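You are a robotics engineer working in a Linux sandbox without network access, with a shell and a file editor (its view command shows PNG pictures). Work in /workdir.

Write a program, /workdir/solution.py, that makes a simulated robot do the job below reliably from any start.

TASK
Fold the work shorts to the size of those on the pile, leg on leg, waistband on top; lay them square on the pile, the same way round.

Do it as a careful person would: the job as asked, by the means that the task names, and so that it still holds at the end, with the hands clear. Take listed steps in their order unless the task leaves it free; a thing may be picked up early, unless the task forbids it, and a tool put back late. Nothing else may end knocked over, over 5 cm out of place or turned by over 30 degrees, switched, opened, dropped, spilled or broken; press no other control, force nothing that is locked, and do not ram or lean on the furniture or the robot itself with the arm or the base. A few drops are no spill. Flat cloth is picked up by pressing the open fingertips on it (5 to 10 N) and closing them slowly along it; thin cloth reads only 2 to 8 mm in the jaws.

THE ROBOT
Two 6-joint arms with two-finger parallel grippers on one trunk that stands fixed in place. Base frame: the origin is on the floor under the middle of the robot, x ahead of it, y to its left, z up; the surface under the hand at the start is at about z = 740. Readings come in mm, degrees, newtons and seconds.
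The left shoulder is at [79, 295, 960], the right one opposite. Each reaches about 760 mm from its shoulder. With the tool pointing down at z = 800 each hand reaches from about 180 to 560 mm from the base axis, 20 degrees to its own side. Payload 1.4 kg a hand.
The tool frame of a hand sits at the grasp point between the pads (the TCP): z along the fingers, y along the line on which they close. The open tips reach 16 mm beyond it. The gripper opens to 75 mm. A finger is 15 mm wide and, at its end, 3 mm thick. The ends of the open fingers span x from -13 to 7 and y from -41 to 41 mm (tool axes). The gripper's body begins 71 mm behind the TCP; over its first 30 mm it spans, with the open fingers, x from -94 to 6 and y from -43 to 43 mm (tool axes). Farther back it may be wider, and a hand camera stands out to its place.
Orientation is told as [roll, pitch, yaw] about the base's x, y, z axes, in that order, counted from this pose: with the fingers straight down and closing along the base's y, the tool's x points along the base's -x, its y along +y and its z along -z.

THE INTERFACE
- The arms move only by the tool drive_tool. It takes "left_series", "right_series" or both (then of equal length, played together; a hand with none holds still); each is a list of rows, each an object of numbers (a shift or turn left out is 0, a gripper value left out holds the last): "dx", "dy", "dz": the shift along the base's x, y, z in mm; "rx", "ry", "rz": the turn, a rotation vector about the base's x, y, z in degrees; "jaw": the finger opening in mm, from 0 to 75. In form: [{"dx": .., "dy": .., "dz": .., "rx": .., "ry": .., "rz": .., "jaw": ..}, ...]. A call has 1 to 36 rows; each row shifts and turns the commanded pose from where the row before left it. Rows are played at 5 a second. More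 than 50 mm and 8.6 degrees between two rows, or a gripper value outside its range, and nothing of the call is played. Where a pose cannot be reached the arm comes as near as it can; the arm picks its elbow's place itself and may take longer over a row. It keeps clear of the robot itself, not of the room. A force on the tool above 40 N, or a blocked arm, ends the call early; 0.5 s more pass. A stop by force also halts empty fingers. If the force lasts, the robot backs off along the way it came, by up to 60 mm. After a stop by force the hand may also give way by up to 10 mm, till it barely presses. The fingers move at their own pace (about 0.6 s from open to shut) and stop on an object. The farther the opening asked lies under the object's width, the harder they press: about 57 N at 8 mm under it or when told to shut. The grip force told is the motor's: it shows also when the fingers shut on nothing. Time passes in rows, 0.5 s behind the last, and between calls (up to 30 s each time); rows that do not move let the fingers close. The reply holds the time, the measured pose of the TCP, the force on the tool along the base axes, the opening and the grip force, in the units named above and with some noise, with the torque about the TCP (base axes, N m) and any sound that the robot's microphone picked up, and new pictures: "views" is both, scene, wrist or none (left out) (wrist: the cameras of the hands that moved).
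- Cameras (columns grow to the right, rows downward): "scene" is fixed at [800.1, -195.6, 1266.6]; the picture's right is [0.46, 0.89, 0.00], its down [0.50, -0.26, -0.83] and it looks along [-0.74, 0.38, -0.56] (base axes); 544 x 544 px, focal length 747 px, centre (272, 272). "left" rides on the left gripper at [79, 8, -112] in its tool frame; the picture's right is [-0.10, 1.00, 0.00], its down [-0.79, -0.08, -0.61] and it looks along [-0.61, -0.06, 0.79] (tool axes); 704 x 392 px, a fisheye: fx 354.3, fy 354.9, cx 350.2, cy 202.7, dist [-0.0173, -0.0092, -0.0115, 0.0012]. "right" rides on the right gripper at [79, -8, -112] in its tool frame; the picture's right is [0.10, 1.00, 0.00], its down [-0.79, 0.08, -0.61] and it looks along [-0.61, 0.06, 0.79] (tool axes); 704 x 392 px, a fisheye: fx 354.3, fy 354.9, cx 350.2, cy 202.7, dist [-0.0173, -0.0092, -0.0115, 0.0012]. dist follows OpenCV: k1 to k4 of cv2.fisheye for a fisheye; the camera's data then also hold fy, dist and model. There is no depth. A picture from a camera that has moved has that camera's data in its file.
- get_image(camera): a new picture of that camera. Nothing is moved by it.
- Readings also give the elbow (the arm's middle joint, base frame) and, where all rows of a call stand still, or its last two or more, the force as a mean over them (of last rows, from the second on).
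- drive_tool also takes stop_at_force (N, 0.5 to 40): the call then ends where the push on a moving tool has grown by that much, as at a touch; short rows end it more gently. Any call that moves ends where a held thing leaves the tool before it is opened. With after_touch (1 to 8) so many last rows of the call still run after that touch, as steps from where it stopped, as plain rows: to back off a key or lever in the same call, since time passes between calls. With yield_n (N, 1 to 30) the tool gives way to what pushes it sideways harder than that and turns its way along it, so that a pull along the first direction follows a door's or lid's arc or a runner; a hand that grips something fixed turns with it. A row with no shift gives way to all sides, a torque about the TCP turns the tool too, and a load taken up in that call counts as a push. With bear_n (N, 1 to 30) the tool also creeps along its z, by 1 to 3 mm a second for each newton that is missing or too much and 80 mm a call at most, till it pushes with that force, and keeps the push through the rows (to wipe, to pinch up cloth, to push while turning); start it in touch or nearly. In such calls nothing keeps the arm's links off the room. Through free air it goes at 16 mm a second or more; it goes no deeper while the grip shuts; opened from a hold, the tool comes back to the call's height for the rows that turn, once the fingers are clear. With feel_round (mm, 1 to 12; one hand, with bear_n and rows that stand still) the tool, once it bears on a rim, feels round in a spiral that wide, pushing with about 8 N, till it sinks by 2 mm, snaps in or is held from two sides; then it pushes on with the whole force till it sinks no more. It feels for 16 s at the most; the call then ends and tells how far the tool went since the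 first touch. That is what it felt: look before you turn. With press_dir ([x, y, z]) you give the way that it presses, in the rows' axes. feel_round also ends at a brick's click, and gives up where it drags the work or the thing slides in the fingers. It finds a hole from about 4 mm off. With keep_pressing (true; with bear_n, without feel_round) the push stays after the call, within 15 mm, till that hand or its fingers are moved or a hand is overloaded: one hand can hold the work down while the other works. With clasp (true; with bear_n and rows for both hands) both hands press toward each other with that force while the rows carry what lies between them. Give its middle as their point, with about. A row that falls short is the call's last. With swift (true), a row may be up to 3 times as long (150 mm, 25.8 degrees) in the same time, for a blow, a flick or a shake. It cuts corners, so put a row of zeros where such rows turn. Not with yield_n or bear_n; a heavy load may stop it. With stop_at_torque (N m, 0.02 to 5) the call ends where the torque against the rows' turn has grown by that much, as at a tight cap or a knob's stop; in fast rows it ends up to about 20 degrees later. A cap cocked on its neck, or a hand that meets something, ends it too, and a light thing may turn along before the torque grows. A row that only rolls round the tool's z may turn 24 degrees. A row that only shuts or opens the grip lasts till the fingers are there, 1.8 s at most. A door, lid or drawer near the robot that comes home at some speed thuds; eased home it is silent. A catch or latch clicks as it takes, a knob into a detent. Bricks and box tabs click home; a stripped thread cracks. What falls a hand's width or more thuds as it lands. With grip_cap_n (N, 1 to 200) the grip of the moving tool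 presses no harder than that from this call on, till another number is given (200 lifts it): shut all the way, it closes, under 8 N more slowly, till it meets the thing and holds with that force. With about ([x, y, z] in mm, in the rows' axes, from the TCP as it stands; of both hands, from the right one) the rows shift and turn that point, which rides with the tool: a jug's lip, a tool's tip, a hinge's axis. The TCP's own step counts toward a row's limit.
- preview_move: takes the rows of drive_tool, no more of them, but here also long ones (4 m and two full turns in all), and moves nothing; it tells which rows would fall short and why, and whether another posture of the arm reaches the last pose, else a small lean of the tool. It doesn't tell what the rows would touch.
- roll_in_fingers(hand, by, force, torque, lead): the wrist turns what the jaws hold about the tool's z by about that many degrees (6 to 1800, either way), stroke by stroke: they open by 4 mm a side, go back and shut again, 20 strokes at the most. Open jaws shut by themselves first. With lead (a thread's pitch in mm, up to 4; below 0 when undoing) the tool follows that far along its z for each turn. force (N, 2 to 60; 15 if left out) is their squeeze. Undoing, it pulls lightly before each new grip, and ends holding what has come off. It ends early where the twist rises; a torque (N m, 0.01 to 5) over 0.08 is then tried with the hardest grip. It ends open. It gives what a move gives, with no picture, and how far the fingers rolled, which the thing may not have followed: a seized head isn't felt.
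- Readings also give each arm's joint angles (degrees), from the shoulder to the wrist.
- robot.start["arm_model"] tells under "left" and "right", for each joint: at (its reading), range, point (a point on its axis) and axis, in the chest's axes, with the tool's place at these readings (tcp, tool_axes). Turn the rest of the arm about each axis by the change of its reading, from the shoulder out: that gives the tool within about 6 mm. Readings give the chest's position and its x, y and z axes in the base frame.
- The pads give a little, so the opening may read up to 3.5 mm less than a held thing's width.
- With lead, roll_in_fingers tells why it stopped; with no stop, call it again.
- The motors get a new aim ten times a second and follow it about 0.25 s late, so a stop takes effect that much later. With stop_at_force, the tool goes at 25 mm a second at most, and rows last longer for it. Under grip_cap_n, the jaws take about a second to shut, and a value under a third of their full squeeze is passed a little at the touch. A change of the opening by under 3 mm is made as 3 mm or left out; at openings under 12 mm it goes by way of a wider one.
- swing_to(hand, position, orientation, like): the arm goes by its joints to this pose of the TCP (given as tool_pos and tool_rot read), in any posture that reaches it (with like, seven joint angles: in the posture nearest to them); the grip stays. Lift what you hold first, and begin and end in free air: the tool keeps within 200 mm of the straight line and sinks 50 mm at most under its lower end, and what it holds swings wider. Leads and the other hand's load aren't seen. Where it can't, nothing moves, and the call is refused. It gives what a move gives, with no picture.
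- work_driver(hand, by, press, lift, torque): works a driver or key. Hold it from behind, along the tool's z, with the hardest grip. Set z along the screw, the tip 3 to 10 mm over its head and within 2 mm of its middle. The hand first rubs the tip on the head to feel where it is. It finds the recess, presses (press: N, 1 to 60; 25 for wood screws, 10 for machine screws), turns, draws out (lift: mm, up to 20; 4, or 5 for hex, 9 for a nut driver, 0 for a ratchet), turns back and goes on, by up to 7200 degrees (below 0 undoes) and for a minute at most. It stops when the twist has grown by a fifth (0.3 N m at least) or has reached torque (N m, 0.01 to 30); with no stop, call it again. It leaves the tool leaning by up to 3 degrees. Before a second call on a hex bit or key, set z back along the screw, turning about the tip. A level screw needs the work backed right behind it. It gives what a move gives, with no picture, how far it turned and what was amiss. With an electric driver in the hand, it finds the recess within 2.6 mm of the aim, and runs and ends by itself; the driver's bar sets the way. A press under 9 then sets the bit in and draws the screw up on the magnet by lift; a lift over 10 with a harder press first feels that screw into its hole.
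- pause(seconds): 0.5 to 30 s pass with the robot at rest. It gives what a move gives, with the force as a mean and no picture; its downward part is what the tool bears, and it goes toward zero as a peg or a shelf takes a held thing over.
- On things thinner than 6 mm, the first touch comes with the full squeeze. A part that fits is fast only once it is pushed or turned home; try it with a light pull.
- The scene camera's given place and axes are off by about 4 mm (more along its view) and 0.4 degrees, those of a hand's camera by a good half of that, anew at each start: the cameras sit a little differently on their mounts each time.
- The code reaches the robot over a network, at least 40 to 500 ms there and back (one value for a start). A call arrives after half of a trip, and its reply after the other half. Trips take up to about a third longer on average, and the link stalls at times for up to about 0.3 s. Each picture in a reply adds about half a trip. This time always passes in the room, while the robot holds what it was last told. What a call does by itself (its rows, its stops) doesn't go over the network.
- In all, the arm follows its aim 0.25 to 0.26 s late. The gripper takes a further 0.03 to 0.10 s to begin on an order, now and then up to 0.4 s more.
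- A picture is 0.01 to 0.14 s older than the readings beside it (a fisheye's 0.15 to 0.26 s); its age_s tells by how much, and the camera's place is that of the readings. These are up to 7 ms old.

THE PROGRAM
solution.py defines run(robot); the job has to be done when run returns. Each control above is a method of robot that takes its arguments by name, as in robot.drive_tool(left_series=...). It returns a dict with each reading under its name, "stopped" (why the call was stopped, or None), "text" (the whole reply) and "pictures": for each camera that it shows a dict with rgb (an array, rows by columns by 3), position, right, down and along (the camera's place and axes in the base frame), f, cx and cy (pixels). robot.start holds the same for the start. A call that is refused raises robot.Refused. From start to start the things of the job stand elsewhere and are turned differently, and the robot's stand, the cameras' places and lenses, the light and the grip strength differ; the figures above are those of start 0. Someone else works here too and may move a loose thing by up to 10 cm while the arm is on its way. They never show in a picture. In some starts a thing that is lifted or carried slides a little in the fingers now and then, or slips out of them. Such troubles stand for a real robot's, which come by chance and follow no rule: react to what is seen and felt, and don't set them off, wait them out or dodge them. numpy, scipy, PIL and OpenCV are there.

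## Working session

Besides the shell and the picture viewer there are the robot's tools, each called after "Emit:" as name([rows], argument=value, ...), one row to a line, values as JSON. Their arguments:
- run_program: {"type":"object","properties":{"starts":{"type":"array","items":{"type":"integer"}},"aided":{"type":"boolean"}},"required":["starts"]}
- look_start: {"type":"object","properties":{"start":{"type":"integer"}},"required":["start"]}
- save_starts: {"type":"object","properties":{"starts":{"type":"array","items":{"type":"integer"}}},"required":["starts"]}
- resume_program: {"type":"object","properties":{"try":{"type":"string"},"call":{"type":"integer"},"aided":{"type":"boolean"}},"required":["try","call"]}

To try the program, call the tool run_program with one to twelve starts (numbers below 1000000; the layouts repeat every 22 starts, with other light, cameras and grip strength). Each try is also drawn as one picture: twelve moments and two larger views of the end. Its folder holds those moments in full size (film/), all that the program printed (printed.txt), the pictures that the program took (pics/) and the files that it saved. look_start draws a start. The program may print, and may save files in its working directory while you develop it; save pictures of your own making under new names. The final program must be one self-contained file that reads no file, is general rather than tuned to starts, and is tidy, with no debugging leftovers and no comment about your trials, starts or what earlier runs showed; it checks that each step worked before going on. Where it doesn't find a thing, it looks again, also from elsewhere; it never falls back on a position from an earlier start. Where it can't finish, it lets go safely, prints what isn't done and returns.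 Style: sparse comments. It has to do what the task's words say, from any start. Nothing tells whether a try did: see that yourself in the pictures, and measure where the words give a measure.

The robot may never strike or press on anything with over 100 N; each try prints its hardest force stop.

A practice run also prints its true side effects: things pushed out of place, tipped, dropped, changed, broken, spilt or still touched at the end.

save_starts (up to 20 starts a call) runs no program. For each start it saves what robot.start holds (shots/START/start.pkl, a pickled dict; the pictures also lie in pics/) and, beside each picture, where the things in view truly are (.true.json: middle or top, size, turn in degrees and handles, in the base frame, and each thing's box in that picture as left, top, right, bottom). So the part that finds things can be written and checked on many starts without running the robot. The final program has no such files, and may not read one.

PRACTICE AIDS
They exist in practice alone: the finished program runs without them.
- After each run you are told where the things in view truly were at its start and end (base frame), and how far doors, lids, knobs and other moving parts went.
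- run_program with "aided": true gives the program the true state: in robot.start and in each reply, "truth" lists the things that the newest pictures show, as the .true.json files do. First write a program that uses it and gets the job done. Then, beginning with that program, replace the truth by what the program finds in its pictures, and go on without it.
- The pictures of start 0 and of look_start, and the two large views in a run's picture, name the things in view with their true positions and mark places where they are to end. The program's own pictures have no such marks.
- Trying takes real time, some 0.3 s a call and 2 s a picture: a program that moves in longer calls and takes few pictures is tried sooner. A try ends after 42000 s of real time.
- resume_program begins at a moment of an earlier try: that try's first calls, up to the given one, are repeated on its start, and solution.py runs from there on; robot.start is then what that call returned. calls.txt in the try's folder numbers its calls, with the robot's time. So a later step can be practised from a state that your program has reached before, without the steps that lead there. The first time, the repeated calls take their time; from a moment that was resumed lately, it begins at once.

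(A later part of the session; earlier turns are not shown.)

View /workdir/tmp/a.png

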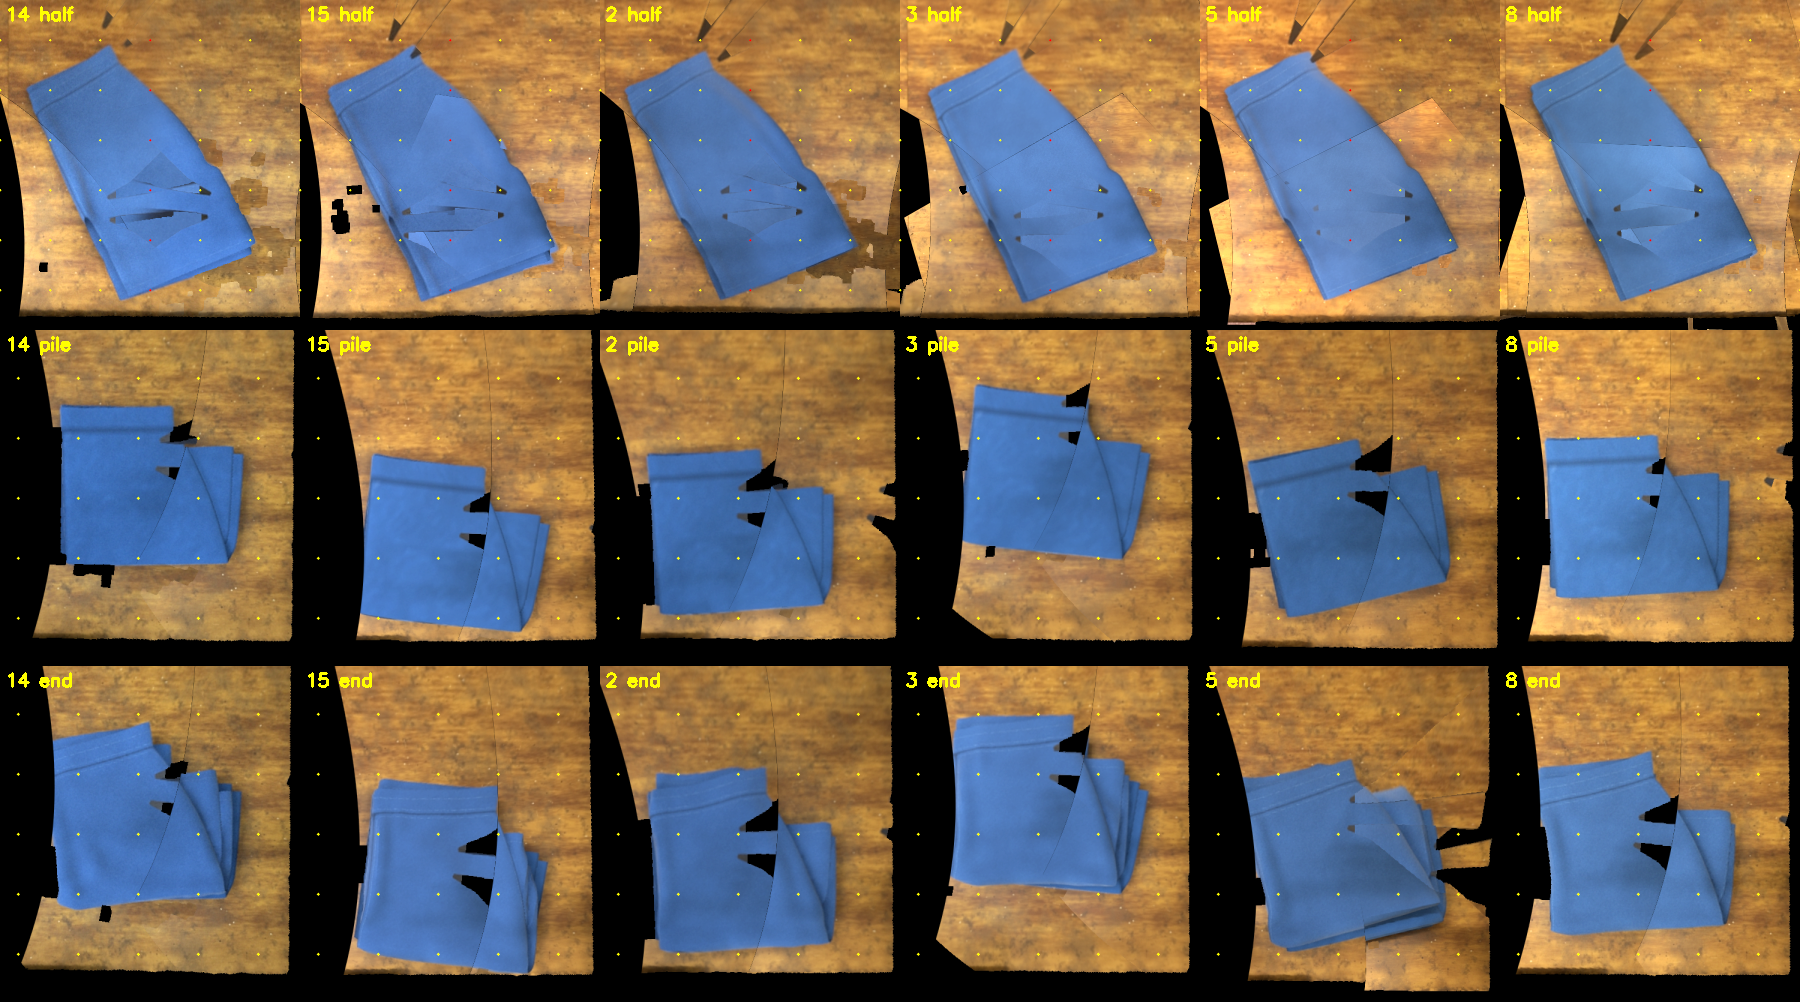

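```bash
cd /workdir && ls && wc -l src/*.py exp.py *.py && cat src/a_head.py src/b_arm.py
```

```text
devlib.py
dry.py
ends.py
exp.py
exp_C.py
geo.py
kin.py
mk.sh
mont.py
off.py
pics
runs
sheet.py
shots
solution.py
src
src_v1
start0
t1.py
t10.py
t11.py
t12.py
t2.py
t3.py
t4.py
t5.py
t6.py
t7.py
t8.py
t9.py
tmp
    50 src/a_head.py
   222 src/b_arm.py
   185 src/c_vision.py
    75 src/d_shape.py
    46 src/dev.py
    30 src/e_job.py
    74 exp.py
    55 devlib.py
    30 dry.py
    15 ends.py
    74 exp.py
    53 exp_C.py
    20 geo.py
    27 kin.py
    16 mont.py
    14 off.py
    16 sheet.py
   682 solution.py
    19 t1.py
    20 t10.py
    35 t11.py
     9 t12.py
    18 t2.py
    13 t3.py
    20 t4.py
    50 t5.py
    26 t6.py
    14 t7.py
     6 t8.py
    16 t9.py
  1930 total
"""Folds the work shorts leg on leg, then across, and lays them on the pile."""
import cv2
import numpy as np
from scipy import ndimage
from scipy.optimize import least_squares, minimize
from scipy.spatial import cKDTree
from scipy.spatial.transform import Rotation

HANDS = ("left", "right")
TABLE = 740.0
TIP = 16.0
DOWN = np.diag([-1.0, 1.0, -1.0])
UP = np.array([0.0, 0.0, 1.0])


class Trouble(Exception):
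    pass


def turn(vector):
    return cv2.Rodrigues(np.radians(np.asarray(vector, float)))[0]


def turn_vector(matrix):
    return np.degrees(Rotation.from_matrix(matrix).as_rotvec())


def aim(yaw=0.0, lean=0.0, roll=0.0):
    """Tool axes: fingers leaning out toward yaw; the tips stay level unless rolled."""
    angles = np.stack(np.broadcast_arrays(yaw, roll, np.negative(lean)), axis=-1)
    return Rotation.from_euler("ZXY", angles, degrees=True).as_matrix() @ DOWN


def angles_of(axes):
    yaw, roll, back = Rotation.from_matrix(axes @ DOWN).as_euler("ZXY", True)
    return np.array([yaw, -back, roll])


def spin(angle):
    return turn([0, 0, angle])[:2, :2]


def heading(vector):
    return np.degrees(np.arctan2(vector[1], vector[0]))


def wrap(angle):
    return (angle + 180) % 360 - 180


class Arm:
    """Kinematics of one arm; places are those of the point between the fingertips."""

    JOINTS = [0, 1, 3, 4, 5, 6]
    SQUARE = np.array([0.0, 0.0, 90.0, 90.0, 90.0, 0.0])
    STIFFNESS = np.radians([80.0, 80.0, 80.0, 10.0, 10.0, 10.0])
    DEAD_BAND = np.array([0.35, 0.65, 0.85, 0.6, 0.6, 0.6])

    def __init__(self, hand, start):
        model = start["arm_model"][hand]
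        origin, axes = np.array(start["chest position"]), np.array(start["chest axes"])
        self.hand = hand
        self.limits = np.array(model["range"])[self.JOINTS].T + [[2], [-2]]
        self.zero = np.array(model["at"])[self.JOINTS]
        self.points = origin + np.array(model["point"])[self.JOINTS] @ axes
        self.axes = np.array(model["axis"])[self.JOINTS] @ axes
        self.axes /= np.linalg.norm(self.axes, axis=1, keepdims=True)
        self.tool = Rotation.from_matrix((np.array(model["tool_axes"]) @ axes).T).as_matrix()
        self.tip = origin + np.array(model["tcp"]) @ axes + TIP * self.tool[:, 2]
        self.tip, self.tool, self.points, self.axes = self.links(self.SQUARE)
        self.zero = self.SQUARE
        self.base = self.points[0, :2]
        self.offsets = np.zeros(6)
        self.read(start)
        self.reset()

    def read(self, reply):
        self.q = np.array(reply[self.hand + "_joint angles"])[self.JOINTS]
        axes = Rotation.from_euler("xyz", reply[self.hand + "_tool_rot"], degrees=True).as_matrix() @ DOWN
        self.reading = reply[self.hand + "_tool_pos"] + TIP * axes[:, 2], axes
        self.width = reply[self.hand + "_width"]

    def reset(self):
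        self.goal, self.command, self.lead = self.q.copy(), self.q.copy(), np.zeros(6)
        self.push = np.zeros(3)

    def links(self, q):
        rot, shift, points, axes = np.eye(3), np.zeros(3), [], []
        for point, axis, angle in zip(self.points, self.axes, q - self.zero):
            points.append(rot @ point + shift)
            axes.append(rot @ axis)
            step = turn(axis * angle)
            shift = shift + rot @ (point - step @ point)
            rot = rot @ step
        return rot @ self.tip + shift, rot @ self.tool, np.array(points), np.array(axes)

    def chain(self, q):
        tip, tool, points, axes = self.links(q)
        return tip, tool, np.vstack([np.cross(axes, tip - points).T, axes.T])

    def true_chain(self, q):
        return self.chain(q + self.offsets)

    def pose(self):
        return self.true_chain(self.q)[:2]

    def aimed(self):
        return self.true_chain(self.goal)[:2]

    def solve(self, place, axes):
        """Joint readings for each of these tool axes at a place, and the room left to their limits."""
        shoulder, elbow, wrist = self.points[1:4]
        cross = np.r_[self.points[5, :2], self.points[4, 2]]
        turned = np.reshape(axes, (-1, 3, 3)) @ self.tool.T
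        x, y, z = (place + turned @ (cross - self.tip) - np.r_[self.base, shoulder[2]]).T
        sweep = np.degrees(np.arctan2(y, x))
        local = Rotation.from_rotvec(np.outer(-sweep, UP), True) * Rotation.from_matrix(turned)
        pitch, side, twist = local.as_euler("YXZ", True).T
        drop = (wrist - cross)[2] * np.exp(1j * np.radians(pitch))
        span = z + 1j * (np.hypot(x, y) + self.base[0] - shoulder[0]) + drop
        upper, fore = [v[2] + 1j * v[0] for v in (elbow - shoulder, wrist - elbow)]
        a, b, c = abs(upper), abs(fore), np.abs(span)
        lift = np.degrees(np.angle(span / upper) - np.arccos(np.clip((a * a + c * c - b * b) / (2 * a * c), -1, 1)))
        bend = np.degrees(np.angle(span / fore) + np.arccos(np.clip((b * b + c * c - a * a) / (2 * b * c), -1, 1)))
        q = self.SQUARE - self.offsets + np.c_[sweep * self.axes[0, 2], lift, bend - lift, pitch - bend,
                                               side * self.axes[4, 0], twist * self.axes[5, 2]]
        return q, np.c_[q - self.limits[0], self.limits[1] - q, (a + b - 1 - c) / 2, c - 60].min(axis=1)

    @staticmethod
    def hand_balls(place, axes, width):
        half = width / 2
        balls = np.array([[84, 0, -144, 26], [-42, 0, -178, 42], [-42, 0, -130, 40]] + [
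            [x, side * y, z, r] for side in (1, -1)
            for x, y, z, r in ([-5, 30 + 0.45 * half, -85, 20], [-78, 35 + 0.7 * half, -90, 14], [-4, half, -12, 18])])
        return place + balls[:, :3] @ np.swapaxes(axes, -1, -2), balls[:, 3], balls[:, 2] < -50

    def clearance(self, place, axes, width):
        """Room between the hand and the robot's beam, the arm's foot or the table."""
        centres, radii, high = self.hand_balls(place, axes, width)
        beam = np.linalg.norm(np.maximum(np.abs(centres - [0, 0, 829]) - [160, 440, 39], 0), axis=-1)
        foot = np.linalg.norm(centres[..., :2] - self.base, axis=-1) - np.where(centres[..., 2] > 850, 85, 0)
        table = np.where(high, centres[..., 2] - TABLE + 8, np.inf)
        return np.min(np.min([beam, foot, table], axis=0) - radii, axis=-1)

    def balls(self, q, width):
        tip, tool, points, _ = self.links(q)
        centres, radii, _ = self.hand_balls(tip, tool, width)
        bones = np.linspace(points[1:4], points[2:5], 8).reshape(-1, 3)
        return np.vstack([centres, bones]), np.r_[radii, np.full(len(bones), 38)]

    def poses_like(self, place, yaw, lean, roll=0.0, width=0.0, costs=(1.0, 1.0, 1.0), rise=0.0):
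        """Reachable tool axes at this place with their costs, nearest to the given angles first."""
        steps = np.arange(-60, 61, 4.0), np.arange(-40, 81, 3.0) - 3 * round(lean / 3) + 1, np.arange(-48, 49, 6.0)
        more = np.stack(np.meshgrid(*[s if c else [0.0] for s, c in zip(steps, costs)]), axis=-1).reshape(-1, 3)
        axes = aim(*(more + [yaw, lean, roll]).T)
        cost = np.linalg.norm(more * costs, axis=1)
        for spot in (place, place + rise * UP)[:1 + bool(rise)]:
            good = (self.solve(spot, axes)[1] > 5) & (self.clearance(spot, axes, width) > 8)
            axes, cost = axes[good], cost[good]
            if not len(cost):
                raise Trouble(f"the {self.hand} hand cannot reach {np.round(place)}")
        order = np.argsort(cost)
        return axes[order], cost[order]

    def pose_like(self, place, *angles, **options):
        place = np.asarray(place, float)
        return place, self.poses_like(place, *angles, **options)[0][0]

    def joints_for(self, place, axes):
        q, room = self.solve(np.asarray(place, float), axes)
        if room[0] < 0:
            raise Trouble(f"the {self.hand} hand cannot reach {np.round(place)}")
        return q[0]

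    def row_to(self, q, push):
        """The row that takes the joints to q, led through their friction and pushing with a force."""
        if np.any(q != self.goal):
            self.lead = np.clip(self.lead + 3 * (q - self.goal), -self.DEAD_BAND, self.DEAD_BAND)
        command = q + self.lead + self.chain(q)[2][:3].T @ push / 1000 / self.STIFFNESS
        (p0, r0, _), (p1, r1, _) = self.chain(self.command), self.chain(command)
        self.goal, self.command, self.push = q, command, push
        return np.r_[p1 - TIP * r1[:, 2] - p0 + TIP * r0[:, 2], turn_vector(r1 @ r0.T)]


class Body:
    def __init__(self, robot):
        self.robot = robot
        self.arms = {hand: Arm(hand, robot.start) for hand in HANDS}
        self.reply = robot.start

    def gap(self, joints, width=0.0):
        """Room between the two arms at these joint readings."""
        (a, size_a), (b, size_b) = [self.arms[hand].balls(joints[hand], width) for hand in HANDS]
        return np.min(np.linalg.norm(a[:, None] - b, axis=2) - size_a[:, None] - size_b)

    def drive(self, series, **options):
        self.reply = self.robot.drive_tool(**{hand + "_series": rows for hand, rows in series.items()}, **options)
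        for arm in self.arms.values():
            arm.read(self.reply)
        done = not self.reply["stopped"] and "out of reach" not in self.reply["text"]
        if not done:
            for hand in series:
                self.arms[hand].reset()
        return done

    def play(self, paths, push=None, jaw=None, views="none", rest=0):
        """Plays joint paths of equal length; tells whether they ran to their end."""
        count = len(next(iter(paths.values())))
        if any(self.arms[hand].true_chain(q)[0][2] < TABLE - 12 for hand, path in paths.items() for q in path):
            raise Trouble("a planned move would run into the table")
        steps = {}
        for hand, path in paths.items():
            arm = self.arms[hand]
            forces = np.linspace(arm.push, (push or {}).get(hand, arm.push), count + 1)[1:]
            steps[hand] = np.array([arm.row_to(q, force) for q, force in zip(path, forces)])
        sizes = [np.maximum(np.linalg.norm(s[:, :3], axis=1) / 49, np.linalg.norm(s[:, 3:], axis=1) / 8.5)
                 for s in steps.values()]
        parts = np.maximum(np.ceil(np.max(sizes, axis=0)), 1).astype(int)
        series = {}
        for hand, rows in steps.items():
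            rows = np.vstack([np.repeat(rows / parts[:, None], parts, axis=0), np.zeros((rest, 6))])
            series[hand] = [dict(zip(("dx", "dy", "dz", "rx", "ry", "rz"), row)) for row in rows.tolist()]
            if jaw and hand in jaw:
                series[hand][0]["jaw"] = jaw[hand]
        total = parts.sum() + rest
        return all(self.drive({hand: rows[i:i + 36] for hand, rows in series.items()},
                              views=views if i + 36 >= total else "none") for i in range(0, total, 36))

    def move(self, *stages, step=25.0, **options):
        """Straight moves of the fingertips through stages, each a dict of hand: (place, axes)."""
        paths = {hand: [arm.goal] for hand, arm in self.arms.items() if any(hand in stage for stage in stages)}
        for stage in stages:
            legs, count = {}, 1
            for hand, path in paths.items():
                arm = self.arms[hand]
                end = arm.joints_for(*stage[hand]) if hand in stage else path[-1]
                (p0, r0, _), (p1, r1, _) = arm.true_chain(path[-1]), arm.true_chain(end)
                legs[hand] = np.r_[path[-1], p0], np.r_[end, p1]
                count = max(count, int(max(np.linalg.norm(p1 - p0) / step, np.linalg.norm(turn_vector(r1 @ r0.T)) / 6.5)) + 1)
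            for hand, leg in legs.items():
                for state in np.linspace(*leg, count + 1)[1:]:
                    q, room = self.arms[hand].solve(state[6:], self.arms[hand].true_chain(state[:6])[1])
                    paths[hand].append(q[0] if room[0] >= 0 else state[:6])
        return self.play({hand: path[1:] for hand, path in paths.items()}, **options)

    def swing(self, goals, **options):
        """A move by the joints, for free air."""
        ends = {hand: self.arms[hand].joints_for(*pose) for hand, pose in goals.items()}
        count = 1
        for hand, end in ends.items():
            arm = self.arms[hand]
            poses = [arm.chain(q) for q in np.linspace(arm.goal, end, 5)]
            for a, b in zip(poses, poses[1:]):
                size = max(np.linalg.norm(b[0] - a[0]) / 42, np.linalg.norm(turn_vector(b[1] @ a[1].T)) / 7.5)
                count = max(count, int(4 * size) + 1)
        return self.play({h: np.linspace(self.arms[h].goal, end, count + 1)[1:] for h, end in ends.items()}, **options)

    def settle(self, hands, within=3.0, **options):
        """Leads joints that friction has left short of their goal the rest of the way."""
        arms = [self.arms[hand] for hand in hands]
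        if all(np.linalg.norm(arm.pose()[0] - arm.aimed()[0]) < within for arm in arms):
            return True
        for arm in arms:
            short = arm.goal - arm.q
            wanted = np.where(short * arm.lead > 0, arm.lead + short, 0.8 * np.sign(short) * arm.DEAD_BAND)
            arm.lead = np.where(np.abs(short) > 0.2, wanted, arm.lead)
        return self.play({arm.hand: [arm.goal] for arm in arms}, **options)

    def jaws(self, widths, **options):
        return self.drive({hand: [{"jaw": float(w)} for w in series] for hand, series in widths.items()}, **options)
```

```bash
cd /workdir && cat src/c_vision.py src/d_shape.py src/e_job.py
```

```text
class Shot:
    """A picture with its camera; a hand's camera is kept relative to the tool."""

    def __init__(self, picture, arm=None):
        self.rgb, self.lens, self.arm = picture["rgb"], picture, arm
        self.axes = Rotation.from_matrix(np.array([picture["right"], picture["down"], picture["along"]]).T).as_matrix()
        self.place = np.array(picture["position"], float)
        if arm:
            tip, tool = arm.reading
            self.q = arm.q.copy()
            self.mount = tool.T @ (self.place - tip), tool.T @ self.axes
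            self.place, self.axes = self.expected()
        red, green, blue = np.moveaxis(cv2.GaussianBlur(self.rgb.astype(np.float32), (0, 0), 0.8), -1, 0)
        hue = (blue - red) / (blue + red + 25)
        self.cloth = (hue > 0.13) & (green > red + 3)
        self.wood = (hue < -0.25) & (red > green + 8)
        self.hue = hue

    def expected(self):
        tip, tool = self.arm.links(self.q + self.arm.offsets)[:2]
        return tip + tool @ self.mount[0], tool @ self.mount[1]

    def bent(self, angle):
        return angle * np.polyval(np.r_[self.lens["dist"][::-1], 1], angle ** 2)

    def pixels(self, points):
        lens, local = self.lens, (points - self.place) @ self.axes
        if "dist" in lens:
            radius = np.hypot(local[..., 0], local[..., 1]) + 1e-9
            angle = np.arctan2(radius, local[..., 2])
            scale = np.where(angle < 1.02, self.bent(angle), 9) / radius
        else:
            scale = 1 / np.maximum(local[..., 2], 1)
        return local[..., :2] * scale[..., None] * [lens["f"], lens.get("fy", lens["f"])] + [lens["cx"], lens["cy"]] - 0.5

    def from_above(self, layer, grid, height):
        maps = self.pixels(np.dstack([grid, np.full(grid.shape[:2], height)])).astype(np.float32)
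        return cv2.remap(layer.astype(np.float32), np.clip(maps, -9, 2000), None, cv2.INTER_LINEAR)

    def find_marks(self):
        """Grain marks of the table, as rays in the camera's axes."""
        rise = self.place[2] - TABLE
        cell = np.clip(1.2 * rise / self.lens["f"], 0.6, 1.3)
        side = np.arange(-1, 1, cell / min(2.6 * rise, 750)) * min(2.6 * rise, 750)
        grid = np.dstack(np.meshgrid(side, side, indexing="ij")) + self.place[:2]
        wood = self.from_above(ndimage.binary_closing(self.wood, iterations=2), grid, TABLE) > 0.99
        wood = cv2.erode(wood.astype(np.float32), np.ones((7, 7)))
        self.rays, self.looks = np.zeros((0, 3)), np.zeros((0, 128), np.float32)
        if wood.sum() < 900:
            return
        x, y, w, h = cv2.boundingRect(wood.astype(np.uint8))
        grid, wood = grid[y:y + h, x:x + w], wood[y:y + h, x:x + w]
        shade = np.log(self.from_above(self.rgb[..., :2].mean(axis=2), grid, TABLE) + 10)
        grain = (shade - cv2.GaussianBlur(shade * wood, (0, 0), 14 / cell) / (cv2.GaussianBlur(wood, (0, 0), 14 / cell) + 1e-6)) * wood
        grain = np.clip(128 + 500 * grain, 0, 255).astype(np.uint8)
        keys, looks = cv2.SIFT_create(1500, contrastThreshold=0.02).detectAndCompute(grain, cv2.erode(wood, np.ones((9, 9))).astype(np.uint8))
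        if keys:
            spots = np.array([key.pt[::-1] for key in keys]) * cell + grid[0, 0]
            rays = (np.c_[spots, np.full(len(spots), TABLE)] - self.place) @ self.axes
            self.rays, self.looks = rays / np.linalg.norm(rays, axis=1, keepdims=True), looks


def on_table(rays, place, axes, height=TABLE):
    rays = rays @ axes.T
    return place + rays * ((height - place[2]) / np.minimum(rays[:, 2:], -0.02))


def shared_marks(a, b):
    if min(len(a.rays), len(b.rays)) < 8:
        return None
    spots_a, spots_b = (on_table(s.rays, s.place, s.axes)[:, :2] for s in (a, b))
    unlike = (a.looks ** 2).sum(1)[:, None] + (b.looks ** 2).sum(1) - 2 * a.looks @ b.looks.T
    best = unlike.argmin(axis=1)
    two = np.partition(unlike, 1, axis=1)[:, :2]
    i = np.flatnonzero((two[:, 0] < 0.72 * two[:, 1]) & (np.linalg.norm(spots_a - spots_b[best], axis=1) < 200))
    i = i[np.unique(np.round(spots_b[best[i]]), axis=0, return_index=True)[1]]
    if len(i) < 8:
        return None
    _, agree = cv2.estimateAffine2D(spots_a[i], spots_b[best[i]], ransacReprojThreshold=6.0)
    i = i[agree.ravel() > 0]
    if len(i) < 8:
        return None
    i = i[::len(i) // 40 + 1]
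    return a.rays[i], b.rays[best[i]]


def mark_terms(shot, rays):
    """Where the rays meet the table, how that changes with the camera's pose, and a pixel's size there."""
    spots = on_table(rays, shot.place, shot.axes)
    reach = spots - shot.place
    slide = np.zeros((len(rays), 2, 3))
    slide[:, :, :2], slide[:, :, 2] = np.eye(2), -reach[:, :2] / reach[:, 2:]
    change = np.concatenate([slide, np.radians(np.cross(reach[:, None], slide))], axis=2)
    return spots[:, :2], change, (reach ** 2).sum(axis=1) / -reach[:, 2] / shot.lens["f"]


def adjust(shots, links, leeway):
    """Fits these shots' poses and their arms' joint offsets, so that shared marks coincide."""
    arms = list({shot.arm.hand: shot.arm for shot in shots if shot.arm}.values())
    column = {id(thing): slice(6 * i, 6 * i + 6) for i, thing in enumerate(shots + arms)}
    told = {id(shot): (shot.place, shot.axes) for shot in shots}
    before = {id(arm): arm.offsets for arm in arms}
    size = 6 * len(column)
    for scale in (60, 20, 6, 2, 1, 1):
        normal, pull = np.zeros((size, size)), np.zeros(size)

        def add(miss, *parts):
            parts = [(column[id(thing)], jac) for thing, jac in parts if id(thing) in column]
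            for i, first in parts:
                pull[i] += first.T @ miss
                for j, second in parts:
                    normal[i, j] += first.T @ second

        for a, b, rays_a, rays_b in links:
            (spots_a, jac_a, pixel_a), (spots_b, jac_b, pixel_b) = mark_terms(a, rays_a), mark_terms(b, rays_b)
            weight = 1 / np.hypot(np.hypot(pixel_a, pixel_b), np.linalg.norm(spots_a - spots_b, axis=1) / scale)
            weight = 1.5 * np.repeat(weight, 2)[:, None]
            add((spots_a - spots_b).ravel() * weight[:, 0], (a, jac_a.reshape(-1, 6) * weight), (b, -jac_b.reshape(-1, 6) * weight))
        trust = np.diag([1 / 3, 1 / 3, 1 / 3, 2.5, 2.5, 2.5])
        for shot in shots:
            place, axes = shot.expected() if shot.arm else told[id(shot)]
            parts = [(shot, trust)]
            if shot.arm:
                _, _, points, joints = shot.arm.links(shot.q + shot.arm.offsets)
                parts.append((shot.arm, -trust @ np.vstack([np.radians(np.cross(joints, place - points).T), joints.T])))
            add(trust @ np.r_[shot.place - place, turn_vector(shot.axes @ axes.T)], *parts)
        for arm in arms:
            add((arm.offsets - before[id(arm)]) / leeway, (arm, np.diag(1 / leeway)))
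        step = -np.linalg.solve(normal, pull)
        for shot in shots:
            change = step[column[id(shot)]]
            shot.place, shot.axes = shot.place + change[:3], turn(change[3:]) @ shot.axes
        for arm in arms:
            arm.offsets = arm.offsets + step[column[id(arm)]]


class Eyes:
    """Ties all pictures, and with them both arms, to the grain of the table."""

    def __init__(self, body):
        self.body, self.anchors = body, []

    def shots(self, reply=None):
        shots = [Shot(picture, self.body.arms.get(name)) for name, picture in (reply or self.body.reply)["pictures"].items()]
        for shot in shots:
            shot.find_marks()
        return shots

    def calibrate(self, shots):
        pairs = [(a, b, shared_marks(a, b)) for i, a in enumerate(shots) for b in shots[:i]]
        links = [(a, b, *marks) for a, b, marks in pairs if marks]
        adjust(shots, links, np.array([1.0, 2.0, 2.5, 4.0, 2.0, 2.0]))
        self.anchors = [shot for shot in shots if sum(len(link[2]) for link in links if shot in link[:2]) > 40]
        self.rest = {hand: arm.offsets for hand, arm in self.body.arms.items()}

    def locate(self, shot):
        pairs = [(other, shared_marks(shot, other)) for other in self.anchors]
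        links = [(shot, other, *marks) for other, marks in pairs if marks]
        shot.marks = sum(len(link[2]) for link in links)
        if shot.arm:
            shot.arm.offsets = self.rest[shot.arm.hand]
        adjust([shot], links, np.array([0.6, 0.8, 1.0, 1.0, 1.0, 1.0]))
        return shot


CELL = 2.0
GRID = np.dstack(np.meshgrid(np.arange(60, 950, CELL), np.arange(-950, 700, CELL), indexing="ij"))


def cloth_map(shots, height=TABLE + 4):
    """For each cell of the table, how blue it looks, and whether it was seen at all."""
    votes, total = np.zeros(GRID.shape[:2]), np.zeros(GRID.shape[:2])
    for shot in shots:
        clear = cv2.morphologyEx((shot.cloth | shot.wood).astype(np.uint8), cv2.MORPH_CLOSE, np.ones((7, 7)))
        clear = cv2.erode(cv2.morphologyEx(clear, cv2.MORPH_OPEN, np.ones((9, 9))), np.ones((5, 5)))
        layers = shot.from_above(np.dstack([clear * np.clip((shot.hue + 0.08) / 0.3, -1, 1), clear]), GRID, height)
        rise = shot.place[2] - height
        far = ((GRID - shot.place[:2]) ** 2).sum(axis=2) + rise ** 2
        weight = (rise ** 2 / far) ** 3 * (shot.lens["f"] / max(rise, 250)) ** 2
        votes += weight * layers[..., 0]
        total += weight * layers[..., 1]
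    seen = total > 0.004
    return np.where(seen, votes / np.maximum(total, 1e-9), 0), seen


def patches(blue, seen):
    """Each piece of cloth, largest first: its cells, and the seen points of its outline."""
    mask = (blue > 0).astype(np.uint8)
    cores, count = ndimage.label(cv2.distanceTransform(mask, cv2.DIST_L2, 5) > 35 / CELL)
    if not count:
        return []
    away, nearest = ndimage.distance_transform_edt(cores == 0, return_indices=True)
    owner = cores[tuple(nearest)] * mask * (away < 70 / CELL)
    bare = seen & (blue <= 0)
    found = []
    for label in range(1, count + 1):
        piece = owner == label
        rim = (piece & ndimage.binary_dilation(bare)) | (bare & ndimage.binary_dilation(piece))
        found.append((GRID[piece], GRID[rim]))
    return sorted(found, key=lambda piece: -len(piece[0]))


class Frame:
    """Axes on the table: u runs toward the waistband, v to its left."""

    def __init__(self, origin, yaw):
        self.origin, self.yaw = np.array(origin, float), float(yaw)

    def world(self, points):
        return self.origin + np.asarray(points, float) @ spin(self.yaw).T

    def local(self, points):
        return (np.asarray(points, float)[..., :2] - self.origin) @ spin(self.yaw)

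    def at(self, u, v, height=0.0):
        return np.r_[self.world([u, v]), TABLE + height]


class Shorts:
    """The shorts lying open; the frame starts midway between the hems."""

    def __init__(self, cells, rim):
        centre, tree, few = cells.mean(axis=0), cKDTree(rim), rim[::4]

        def lopsided(x):
            frame = Frame(centre + spin(x[0]) @ [0, x[1]], x[0])
            return tree.query(frame.world(frame.local(few) * [1, -1]))[0]

        yaw = min(np.arange(-90, 90, 3.0), key=lambda a: np.minimum(lopsided([a, 0]), 30).mean())
        best = minimize(lambda x: np.log1p((lopsided(x) / 3) ** 2).mean(), [yaw, 0], method="Nelder-Mead",
                        options={"initial_simplex": [[yaw, 0], [yaw + 2, 0], [yaw, 6]], "xatol": 0.05}).x
        frame = Frame(centre + spin(best[0]) @ [0, best[1]], best[0])
        u, v = frame.local(cells).T
        if u[np.abs(v) < 10].mean() < 0:
            frame.yaw = wrap(frame.yaw + 180)
        u, v = frame.local(rim).T
        hem = np.median(u[(u < u.min() + 25) & (np.abs(v) > 60)])
        middle = u[np.abs(v) < 5] - hem
        self.frame = Frame(frame.world([hem, 0]), frame.yaw)
        self.rim = self.frame.local(rim)
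        self.length = np.median(u[(u > u.max() - 30) & (np.abs(v) < 120)]) - hem
        self.crotch = middle.min() if len(middle) else np.nan
        self.even = np.mean(lopsided(best) < 8)

    def half_width(self, u):
        near = np.abs(self.rim[np.abs(self.rim[:, 0] - u) < 6, 1])
        return np.median(near[near > near.max() - 25])


def fit_outline(outline, rim, frame):
    """The frame near the given one that lays a known outline on the seen rim, and the share that fits."""
    tree, rim = cKDTree(outline), rim[::3]
    x = np.r_[frame.origin, frame.yaw]
    for scale in (25, 4):
        fit = least_squares(lambda x: tree.query(Frame(x[:2], x[2]).local(rim))[0], x, loss="cauchy",
                            f_scale=scale, x_scale=[1, 1, 0.2], max_nfev=40)
        x = fit.x
    return Frame(x[:2], x[2]), np.mean(fit.fun < 15)


class Job:
    def __init__(self, robot):
        self.body = Body(robot)
        self.arms = self.body.arms
        self.eyes = Eyes(self.body)

    def survey(self):
        shots = self.eyes.shots()
        for number, (place, angles) in enumerate(SURVEY):
            self.body.swing({"left": (place, aim(*angles)),
                             "right": (np.multiply(place, [1, -1, 1]), aim(*np.multiply(angles, [-1, 1, -1])))},
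                            views="both" if number == 1 else "wrist", rest=1)
            shots += self.eyes.shots()
        self.eyes.calibrate(shots)
        return shots

    def look(self):
        return [self.eyes.locate(shot) for shot in self.eyes.shots()]

    def pinch(self, poses, width, force=8.0, rows=6):
        body = self.body
        body.move({hand: (place + 10 * UP, axes) for hand, (place, axes) in poses.items()}, step=15)
        body.settle(poses)
        body.move(poses, step=4, push={hand: -force * UP for hand in poses}, views="wrist")
        body.jaws({hand: np.r_[np.linspace(width, 14, rows)[1:], 0, 0] for hand in poses}, views="wrist")


SURVEY = [((520, 200, 935), (-20, 20, 0)), ((300, 450, 960), (-5, -8, 0)), ((310, 230, 960), (-95, 0, 0))]
```

```bash
cd /workdir && cat src/dev.py exp.py mk.sh
```

```text
import time, pickle, os, re, builtins
np.set_printoptions(precision=1,suppress=True,linewidth=200)
def print(*a,**k):
    with open('out.txt','a') as f: builtins.print(*a,file=f)
def which(): return int(re.search(r'start(\d+)',os.getcwd())[1])
DEV=dict(n=0,t0=time.time(),log=[],truth=None,pile=None,call=0)
def dev_keep(r,body=None):
    if r.get('pictures'):
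        pickle.dump(dict(body.reply if body else {},**r),open(f"rep{DEV['call']:03d}.pkl",'wb'))
    for t in r.get('truth') or []:
        if t.get('name')=='work shorts': DEV['truth']=t; print('   T',np.int32(t['own_corners']).tolist(),'neck',np.int32(t['neck']),'top',t['top_z'],'open',t['lies_open'])
        elif t['centre'][2]>756: DEV['pile']=t
_drive=Body.drive; _init=Body.__init__
def dev_init(s,robot):
    _init(s,robot); dev_keep(robot.start)
def dev_drive(s,series,**o):
    st={h:(s.arms[h].goal.copy(),s.arms[h].command.copy(),s.arms[h].push.copy()) for h in HANDS}
    ok=_drive(s,series,**o); r=s.reply; DEV['call']+=1
    print(f"#{DEV['call']} t {r['t']} real {time.time()-DEV['t0']:.0f} rows {len(next(iter(series.values())))} gap {s.gap({h:a.q for h,a in s.arms.items()},max(a.width for a in s.arms.values())):.0f}",(r['stopped'] or '')[:150])
    for h in series:
        a=s.arms[h]; p,R=a.pose(); g,G,_=a.true_chain(st[h][0])
        print(f"    {h[0]} {p} err{p-g}{turn_vector(R@G.T)} F{r[h+'_contact_force']} w{r[h+'_width']} g{r[h+'_finger_force']}")
    for l in r['text'].split('\n'):
        if 'reach' in l or 'sound' in l or 'heard' in l: print('    !!',l[:220])
    DEV['log'].append(dict({k:v for k,v in r.items() if k!='pictures'},st=st,series=series,o=o)); pickle.dump(DEV['log'],open('log.pkl','wb'))
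    dev_keep(r)
    return ok
Body.drive=dev_drive; Body.__init__=dev_init
def final_look(j,poses):
    S=[]
    for g in poses:
        j.body.swing({h:j.arms[h].pose_like(*v,width=75) for h,v in g.items()},jaw={h:14 for h in g},views='both',rest=1); S+=j.look()
    return S
def mosaic(shots,name,height=TABLE+6):
    G=np.dstack(np.meshgrid(np.arange(850,100,-1.),np.arange(500,-850,-1.),indexing='ij'))
    acc=np.zeros(G.shape[:2]+(3,)); tot=np.zeros(G.shape[:2])
    for s in shots:
        clear=cv2.morphologyEx((s.cloth|s.wood).astype(np.uint8),cv2.MORPH_CLOSE,np.ones((11,11)))
        clear=cv2.erode(cv2.morphologyEx(clear,cv2.MORPH_OPEN,np.ones((9,9))),np.ones((5,5)))
        rise=s.place[2]-height; far=((G-s.place[:2])**2).sum(2)+rise**2
        w=s.from_above(clear,G,height)*(rise**2/far)**14
        acc+=w[...,None]*s.from_above(s.rgb,G,height); tot+=w
    im=(acc/np.maximum(tot,1e-300)[...,None]).astype(np.uint8)[...,::-1].copy()
    for x in range(200,850,100):
        for y in range(-800,500,100): cv2.circle(im,(500-y,850-x),2,(0,255,255) if y else (0,0,255),-1)
    cv2.imwrite(name,im)
def run(robot):
    j=Job(robot); b=j.body; A=j.arms; k=which()
    P=dict(uN=62,uF=445,wN=72,yF=-14,rows=5,roll=35,beta=0,late=0,f2=8,r2=6)
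    P.update({2:dict(beta=.5,f2=13),14:dict(beta=1,late=1,f2=13,r2=3),15:dict(beta=0,f2=13),8:dict(beta=1,late=1),5:dict(beta=0),3:dict(beta=1,r2=3)}[k])
    sh=Shorts(*patches(*cloth_map(j.survey()))[0]); F=sh.frame
    print(F.origin,F.yaw,sh.length,sh.crotch,sh.even)
    def up(g,d): return {h:(p+d*UP,R) for h,(p,R) in g.items()}
    def show(g): print('PLAN',{h:(p.round().tolist(),angles_of(R).round().tolist()) for h,(p,R) in g.items()}); return g
    def pinch(g,w,f=8,rows=P['rows']):
        b.move(up(g,10),step=15,jaw=w); b.settle(g)
        b.move(g,step=4,push={h:-f*UP for h in g},views='wrist')
        b.jaws({h:np.r_[np.linspace(w[h],14,rows)[1:],0,0] for h in g},views='wrist')
    g={'right':A['right'].pose_like(F.at(sh.crotch+12,0,2),0,0,width=75,costs=(3,1,0),rise=45)}
    b.swing(up(g,45),views='wrist',rest=1); j.look(); pinch(g,{'right':75})
    b.move(up(g,25),step=10,push={'right':0*UP}); b.jaws({'right':[20,40]}); b.move(up(g,70),jaw={'right':75})
    g=show({'right':A['right'].pose_like(F.at(P['uN'],0,2),0,0,width=75,costs=(3,1,0),rise=45),
       'left':A['left'].pose_like(F.at(P['uF'],0,2),P['yF'],25,width=75,costs=(2,1,0),rise=45)})
    b.swing({'right':(g['right'][0]+[20,0,110],g['right'][1]),'left':((520,260,900),aim(-20,30))})
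    b.swing(up(g,45),views='both',rest=1); print([s.marks for s in j.look()])
    pinch(g,{'right':P['wN'],'left':75})
    b.move(up(g,30),step=10,push={h:1.5*UP for h in HANDS})
    span=P['uF']-P['uN']-5; a0={h:angles_of(R) for h,(p,R) in g.items()}
    def stage(x,y,yaw,zn,zf,roll=0):
        G=Frame([x,y],yaw)
        return show({h:A[h].pose_like(G.at(u,0,z),a0[h][0]+yaw,a0[h][1],roll,costs=(1,1.5,.7)) for h,u,z in (('right',0,zn),('left',(span**2-(zn-zf)**2)**.5,zf))})
    x,y=g['right'][0][:2]; Ln=283-P['wN']/2; Lf=162
    S0,S1=np.array([335,-300,41.]),np.array([245,45,25.5])
    b.move(stage(x+10,y-30,6,130,110),stage(x+40,y-90,15,Ln+35,Lf+60),stage(*S0,Ln+35,Lf+45),step=25,views='both',rest=2)
    def down(s,roll=0,dz=0):
        K=[0,.16,.36,.56,.76,.9,1]
        return stage(*(S0+s*(S1-S0)),np.interp(s,K,[Ln+10,Ln-12,Ln-38,Ln-82,Ln-148,52,20])+dz,np.interp(s,K,[Lf+14,Lf-2,Lf-20,Lf-42,Lf-84,42,20])+dz,roll)
    b.move(down(0),down(.16),down(.36),down(.56),step=20,views='both')
    b.move(down(.76,-10),down(.9,-20),down(1,-25),step=20,push={h:0*UP for h in HANDS})
    b.jaws({h:[25,50] for h in HANDS})
    b.move(down(1.08,-20,8),down(1.12,-10,80),step=20)
    T=DEV['pile']; psi=T['yaw']+90; c=np.array(T['centre'][:2])
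    S=final_look(j,[{'left':((480,200,980),-35,0),'right':((350,-200,980),80,-15)},{'left':((330,150,980),-80,-15),'right':((c[0],c[1]+70,990),-90,-25)}])
    mosaic(S,'half.png'); SP=final_look(j,[{'right':((c[0],c[1]-100,990),-90,-25)}]); mosaic([s for s in S[3:]+SP if s.arm is A['right']],'pile.png',772)
    G=Frame(Frame(S1[:2],S1[2]).world([-P['uN'],60]),S1[2]-4)
    cells,rim=min(patches(*cloth_map(S)),key=lambda p:np.linalg.norm(p[0].mean(0)-G.world([240,-140])))
    outline=np.vstack([sh.rim[sh.rim[:,1]<0],np.c_[np.arange(sh.crotch,sh.length),0*np.arange(sh.crotch,sh.length)]])
    G,share=fit_outline(outline,rim,G); print('half',G.origin,G.yaw,share); print('HALF',G.local(np.array(DEV['truth']['own_corners']+[DEV['truth']['neck']])).round().astype(int).tolist())
    u,v=G.local(rim).T; V={'left':min(v[(abs(u-q)<8)].max() for q in (160,233))-20 if len(u)>9 else -30,'right':-245}; print(V)
    g=show({h:A[h].pose_like(G.at(196,V[h],4),G.yaw-90,l,width=75,costs=(3,1,0),rise=45) for h,l in (('left',46),('right',0))})
    b.swing({'left':A['left'].pose_like(g['left'][0]+[0,40,130],G.yaw-90,30),'right':A['right'].pose_like(g['right'][0]+[0,-60,130],G.yaw-90,0)},jaw={h:75 for h in HANDS})
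    b.swing(up(g,45),views='wrist',rest=1); print([s.marks for s in j.look()])
    pinch(g,{h:75 for h in HANDS},P['f2'],P['r2'])
    b.move(up(g,30),step=10,push={h:1.5*UP for h in HANDS})
    span=V['left']-V['right']-3; a0={h:angles_of(R)-[G.yaw,0,0] for h,(p,R) in g.items()}; Lw,Ll=247,159
    def held(p,yaw,z,roll):
        H=Frame(p,yaw)
        return show({h:A[h].pose_like(H.at(0,v,z),a0[h][0]+yaw,a0[h][1],roll,width=30,costs=(1.5,1.5,.3)) for h,v in (('left',0),('right',-span))})
    Q=Frame(Frame(c,psi).world([-139,158]),psi)
    def spot(d):
        for side in np.arange(0,400,2.):
            p=Q.world([32+d,V['left']+side])
            if np.linalg.norm(p-A['left'].base)<752: return p
    alpha=heading(spot(290)-spot(0))-psi; print('alpha',alpha,'short',Q.local(spot(0))[1]-V['left'])
    def lay(d,z,roll=P['roll'],k=None):
        if k is None: k=P['beta']*(1 if P['late'] else np.clip(d/200,0,1))
        return held(spot(d),psi+alpha*k,32+z,roll)
    p=g['left'][0][:2]
    b.move(held(p,G.yaw,150,5),held(p+[20,-20],G.yaw,Lw+60,20),step=20,views='both',rest=2)
    b.move(lay(290,Lw+28),step=25,views='both',rest=2)
    b.move(lay(290,Lw-12),lay(250,Lw-45),lay(210,Ll+8),lay(165,Ll-12),lay(120,Ll-40),step=20,views='both')
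    b.move(lay(70,Ll-80),lay(30,45),lay(0,27),step=20,views='both',push={h:.4*UP for h in HANDS})
    end=lay(0,27,k=0)
    if P['late']: b.move(end,step=12,views='both')
    b.jaws({h:[20,35] for h in HANDS})
    def off(dl,dr): return {h:A[h].pose_like(end[h][0]+np.r_[spin(psi)@d[:2],d[2]],*angles_of(end[h][1]),width=35,costs=(1,1,.5)) for h,d in (('left',dl),('right',dr))}
    b.move(off([-12,45,18],[-35,0,22]),off([0,90,110],[-35,0,110]),step=20)
    S=final_look(j,[{'left':((400,-100,900),-60,35),'right':((c[0],c[1]-100,990),-90,-25)},{'right':((c[0],c[1]+70,990),-90,-25)}])
    mosaic([s for s in S if s.arm and s.arm.hand=='right'],'end.png',780)
    print('REL',Q.local(np.array(DEV['truth']['own_corners']+[DEV['truth']['neck']])).round().astype(int).tolist(),'want [190,-317]x2 [278,-197]x2 [278,0]',DEV['truth']['top_z'],DEV['pile']['centre'],c)
cat src/[a-e]_*.py src/dev.py exp.py > solution.py; date
```

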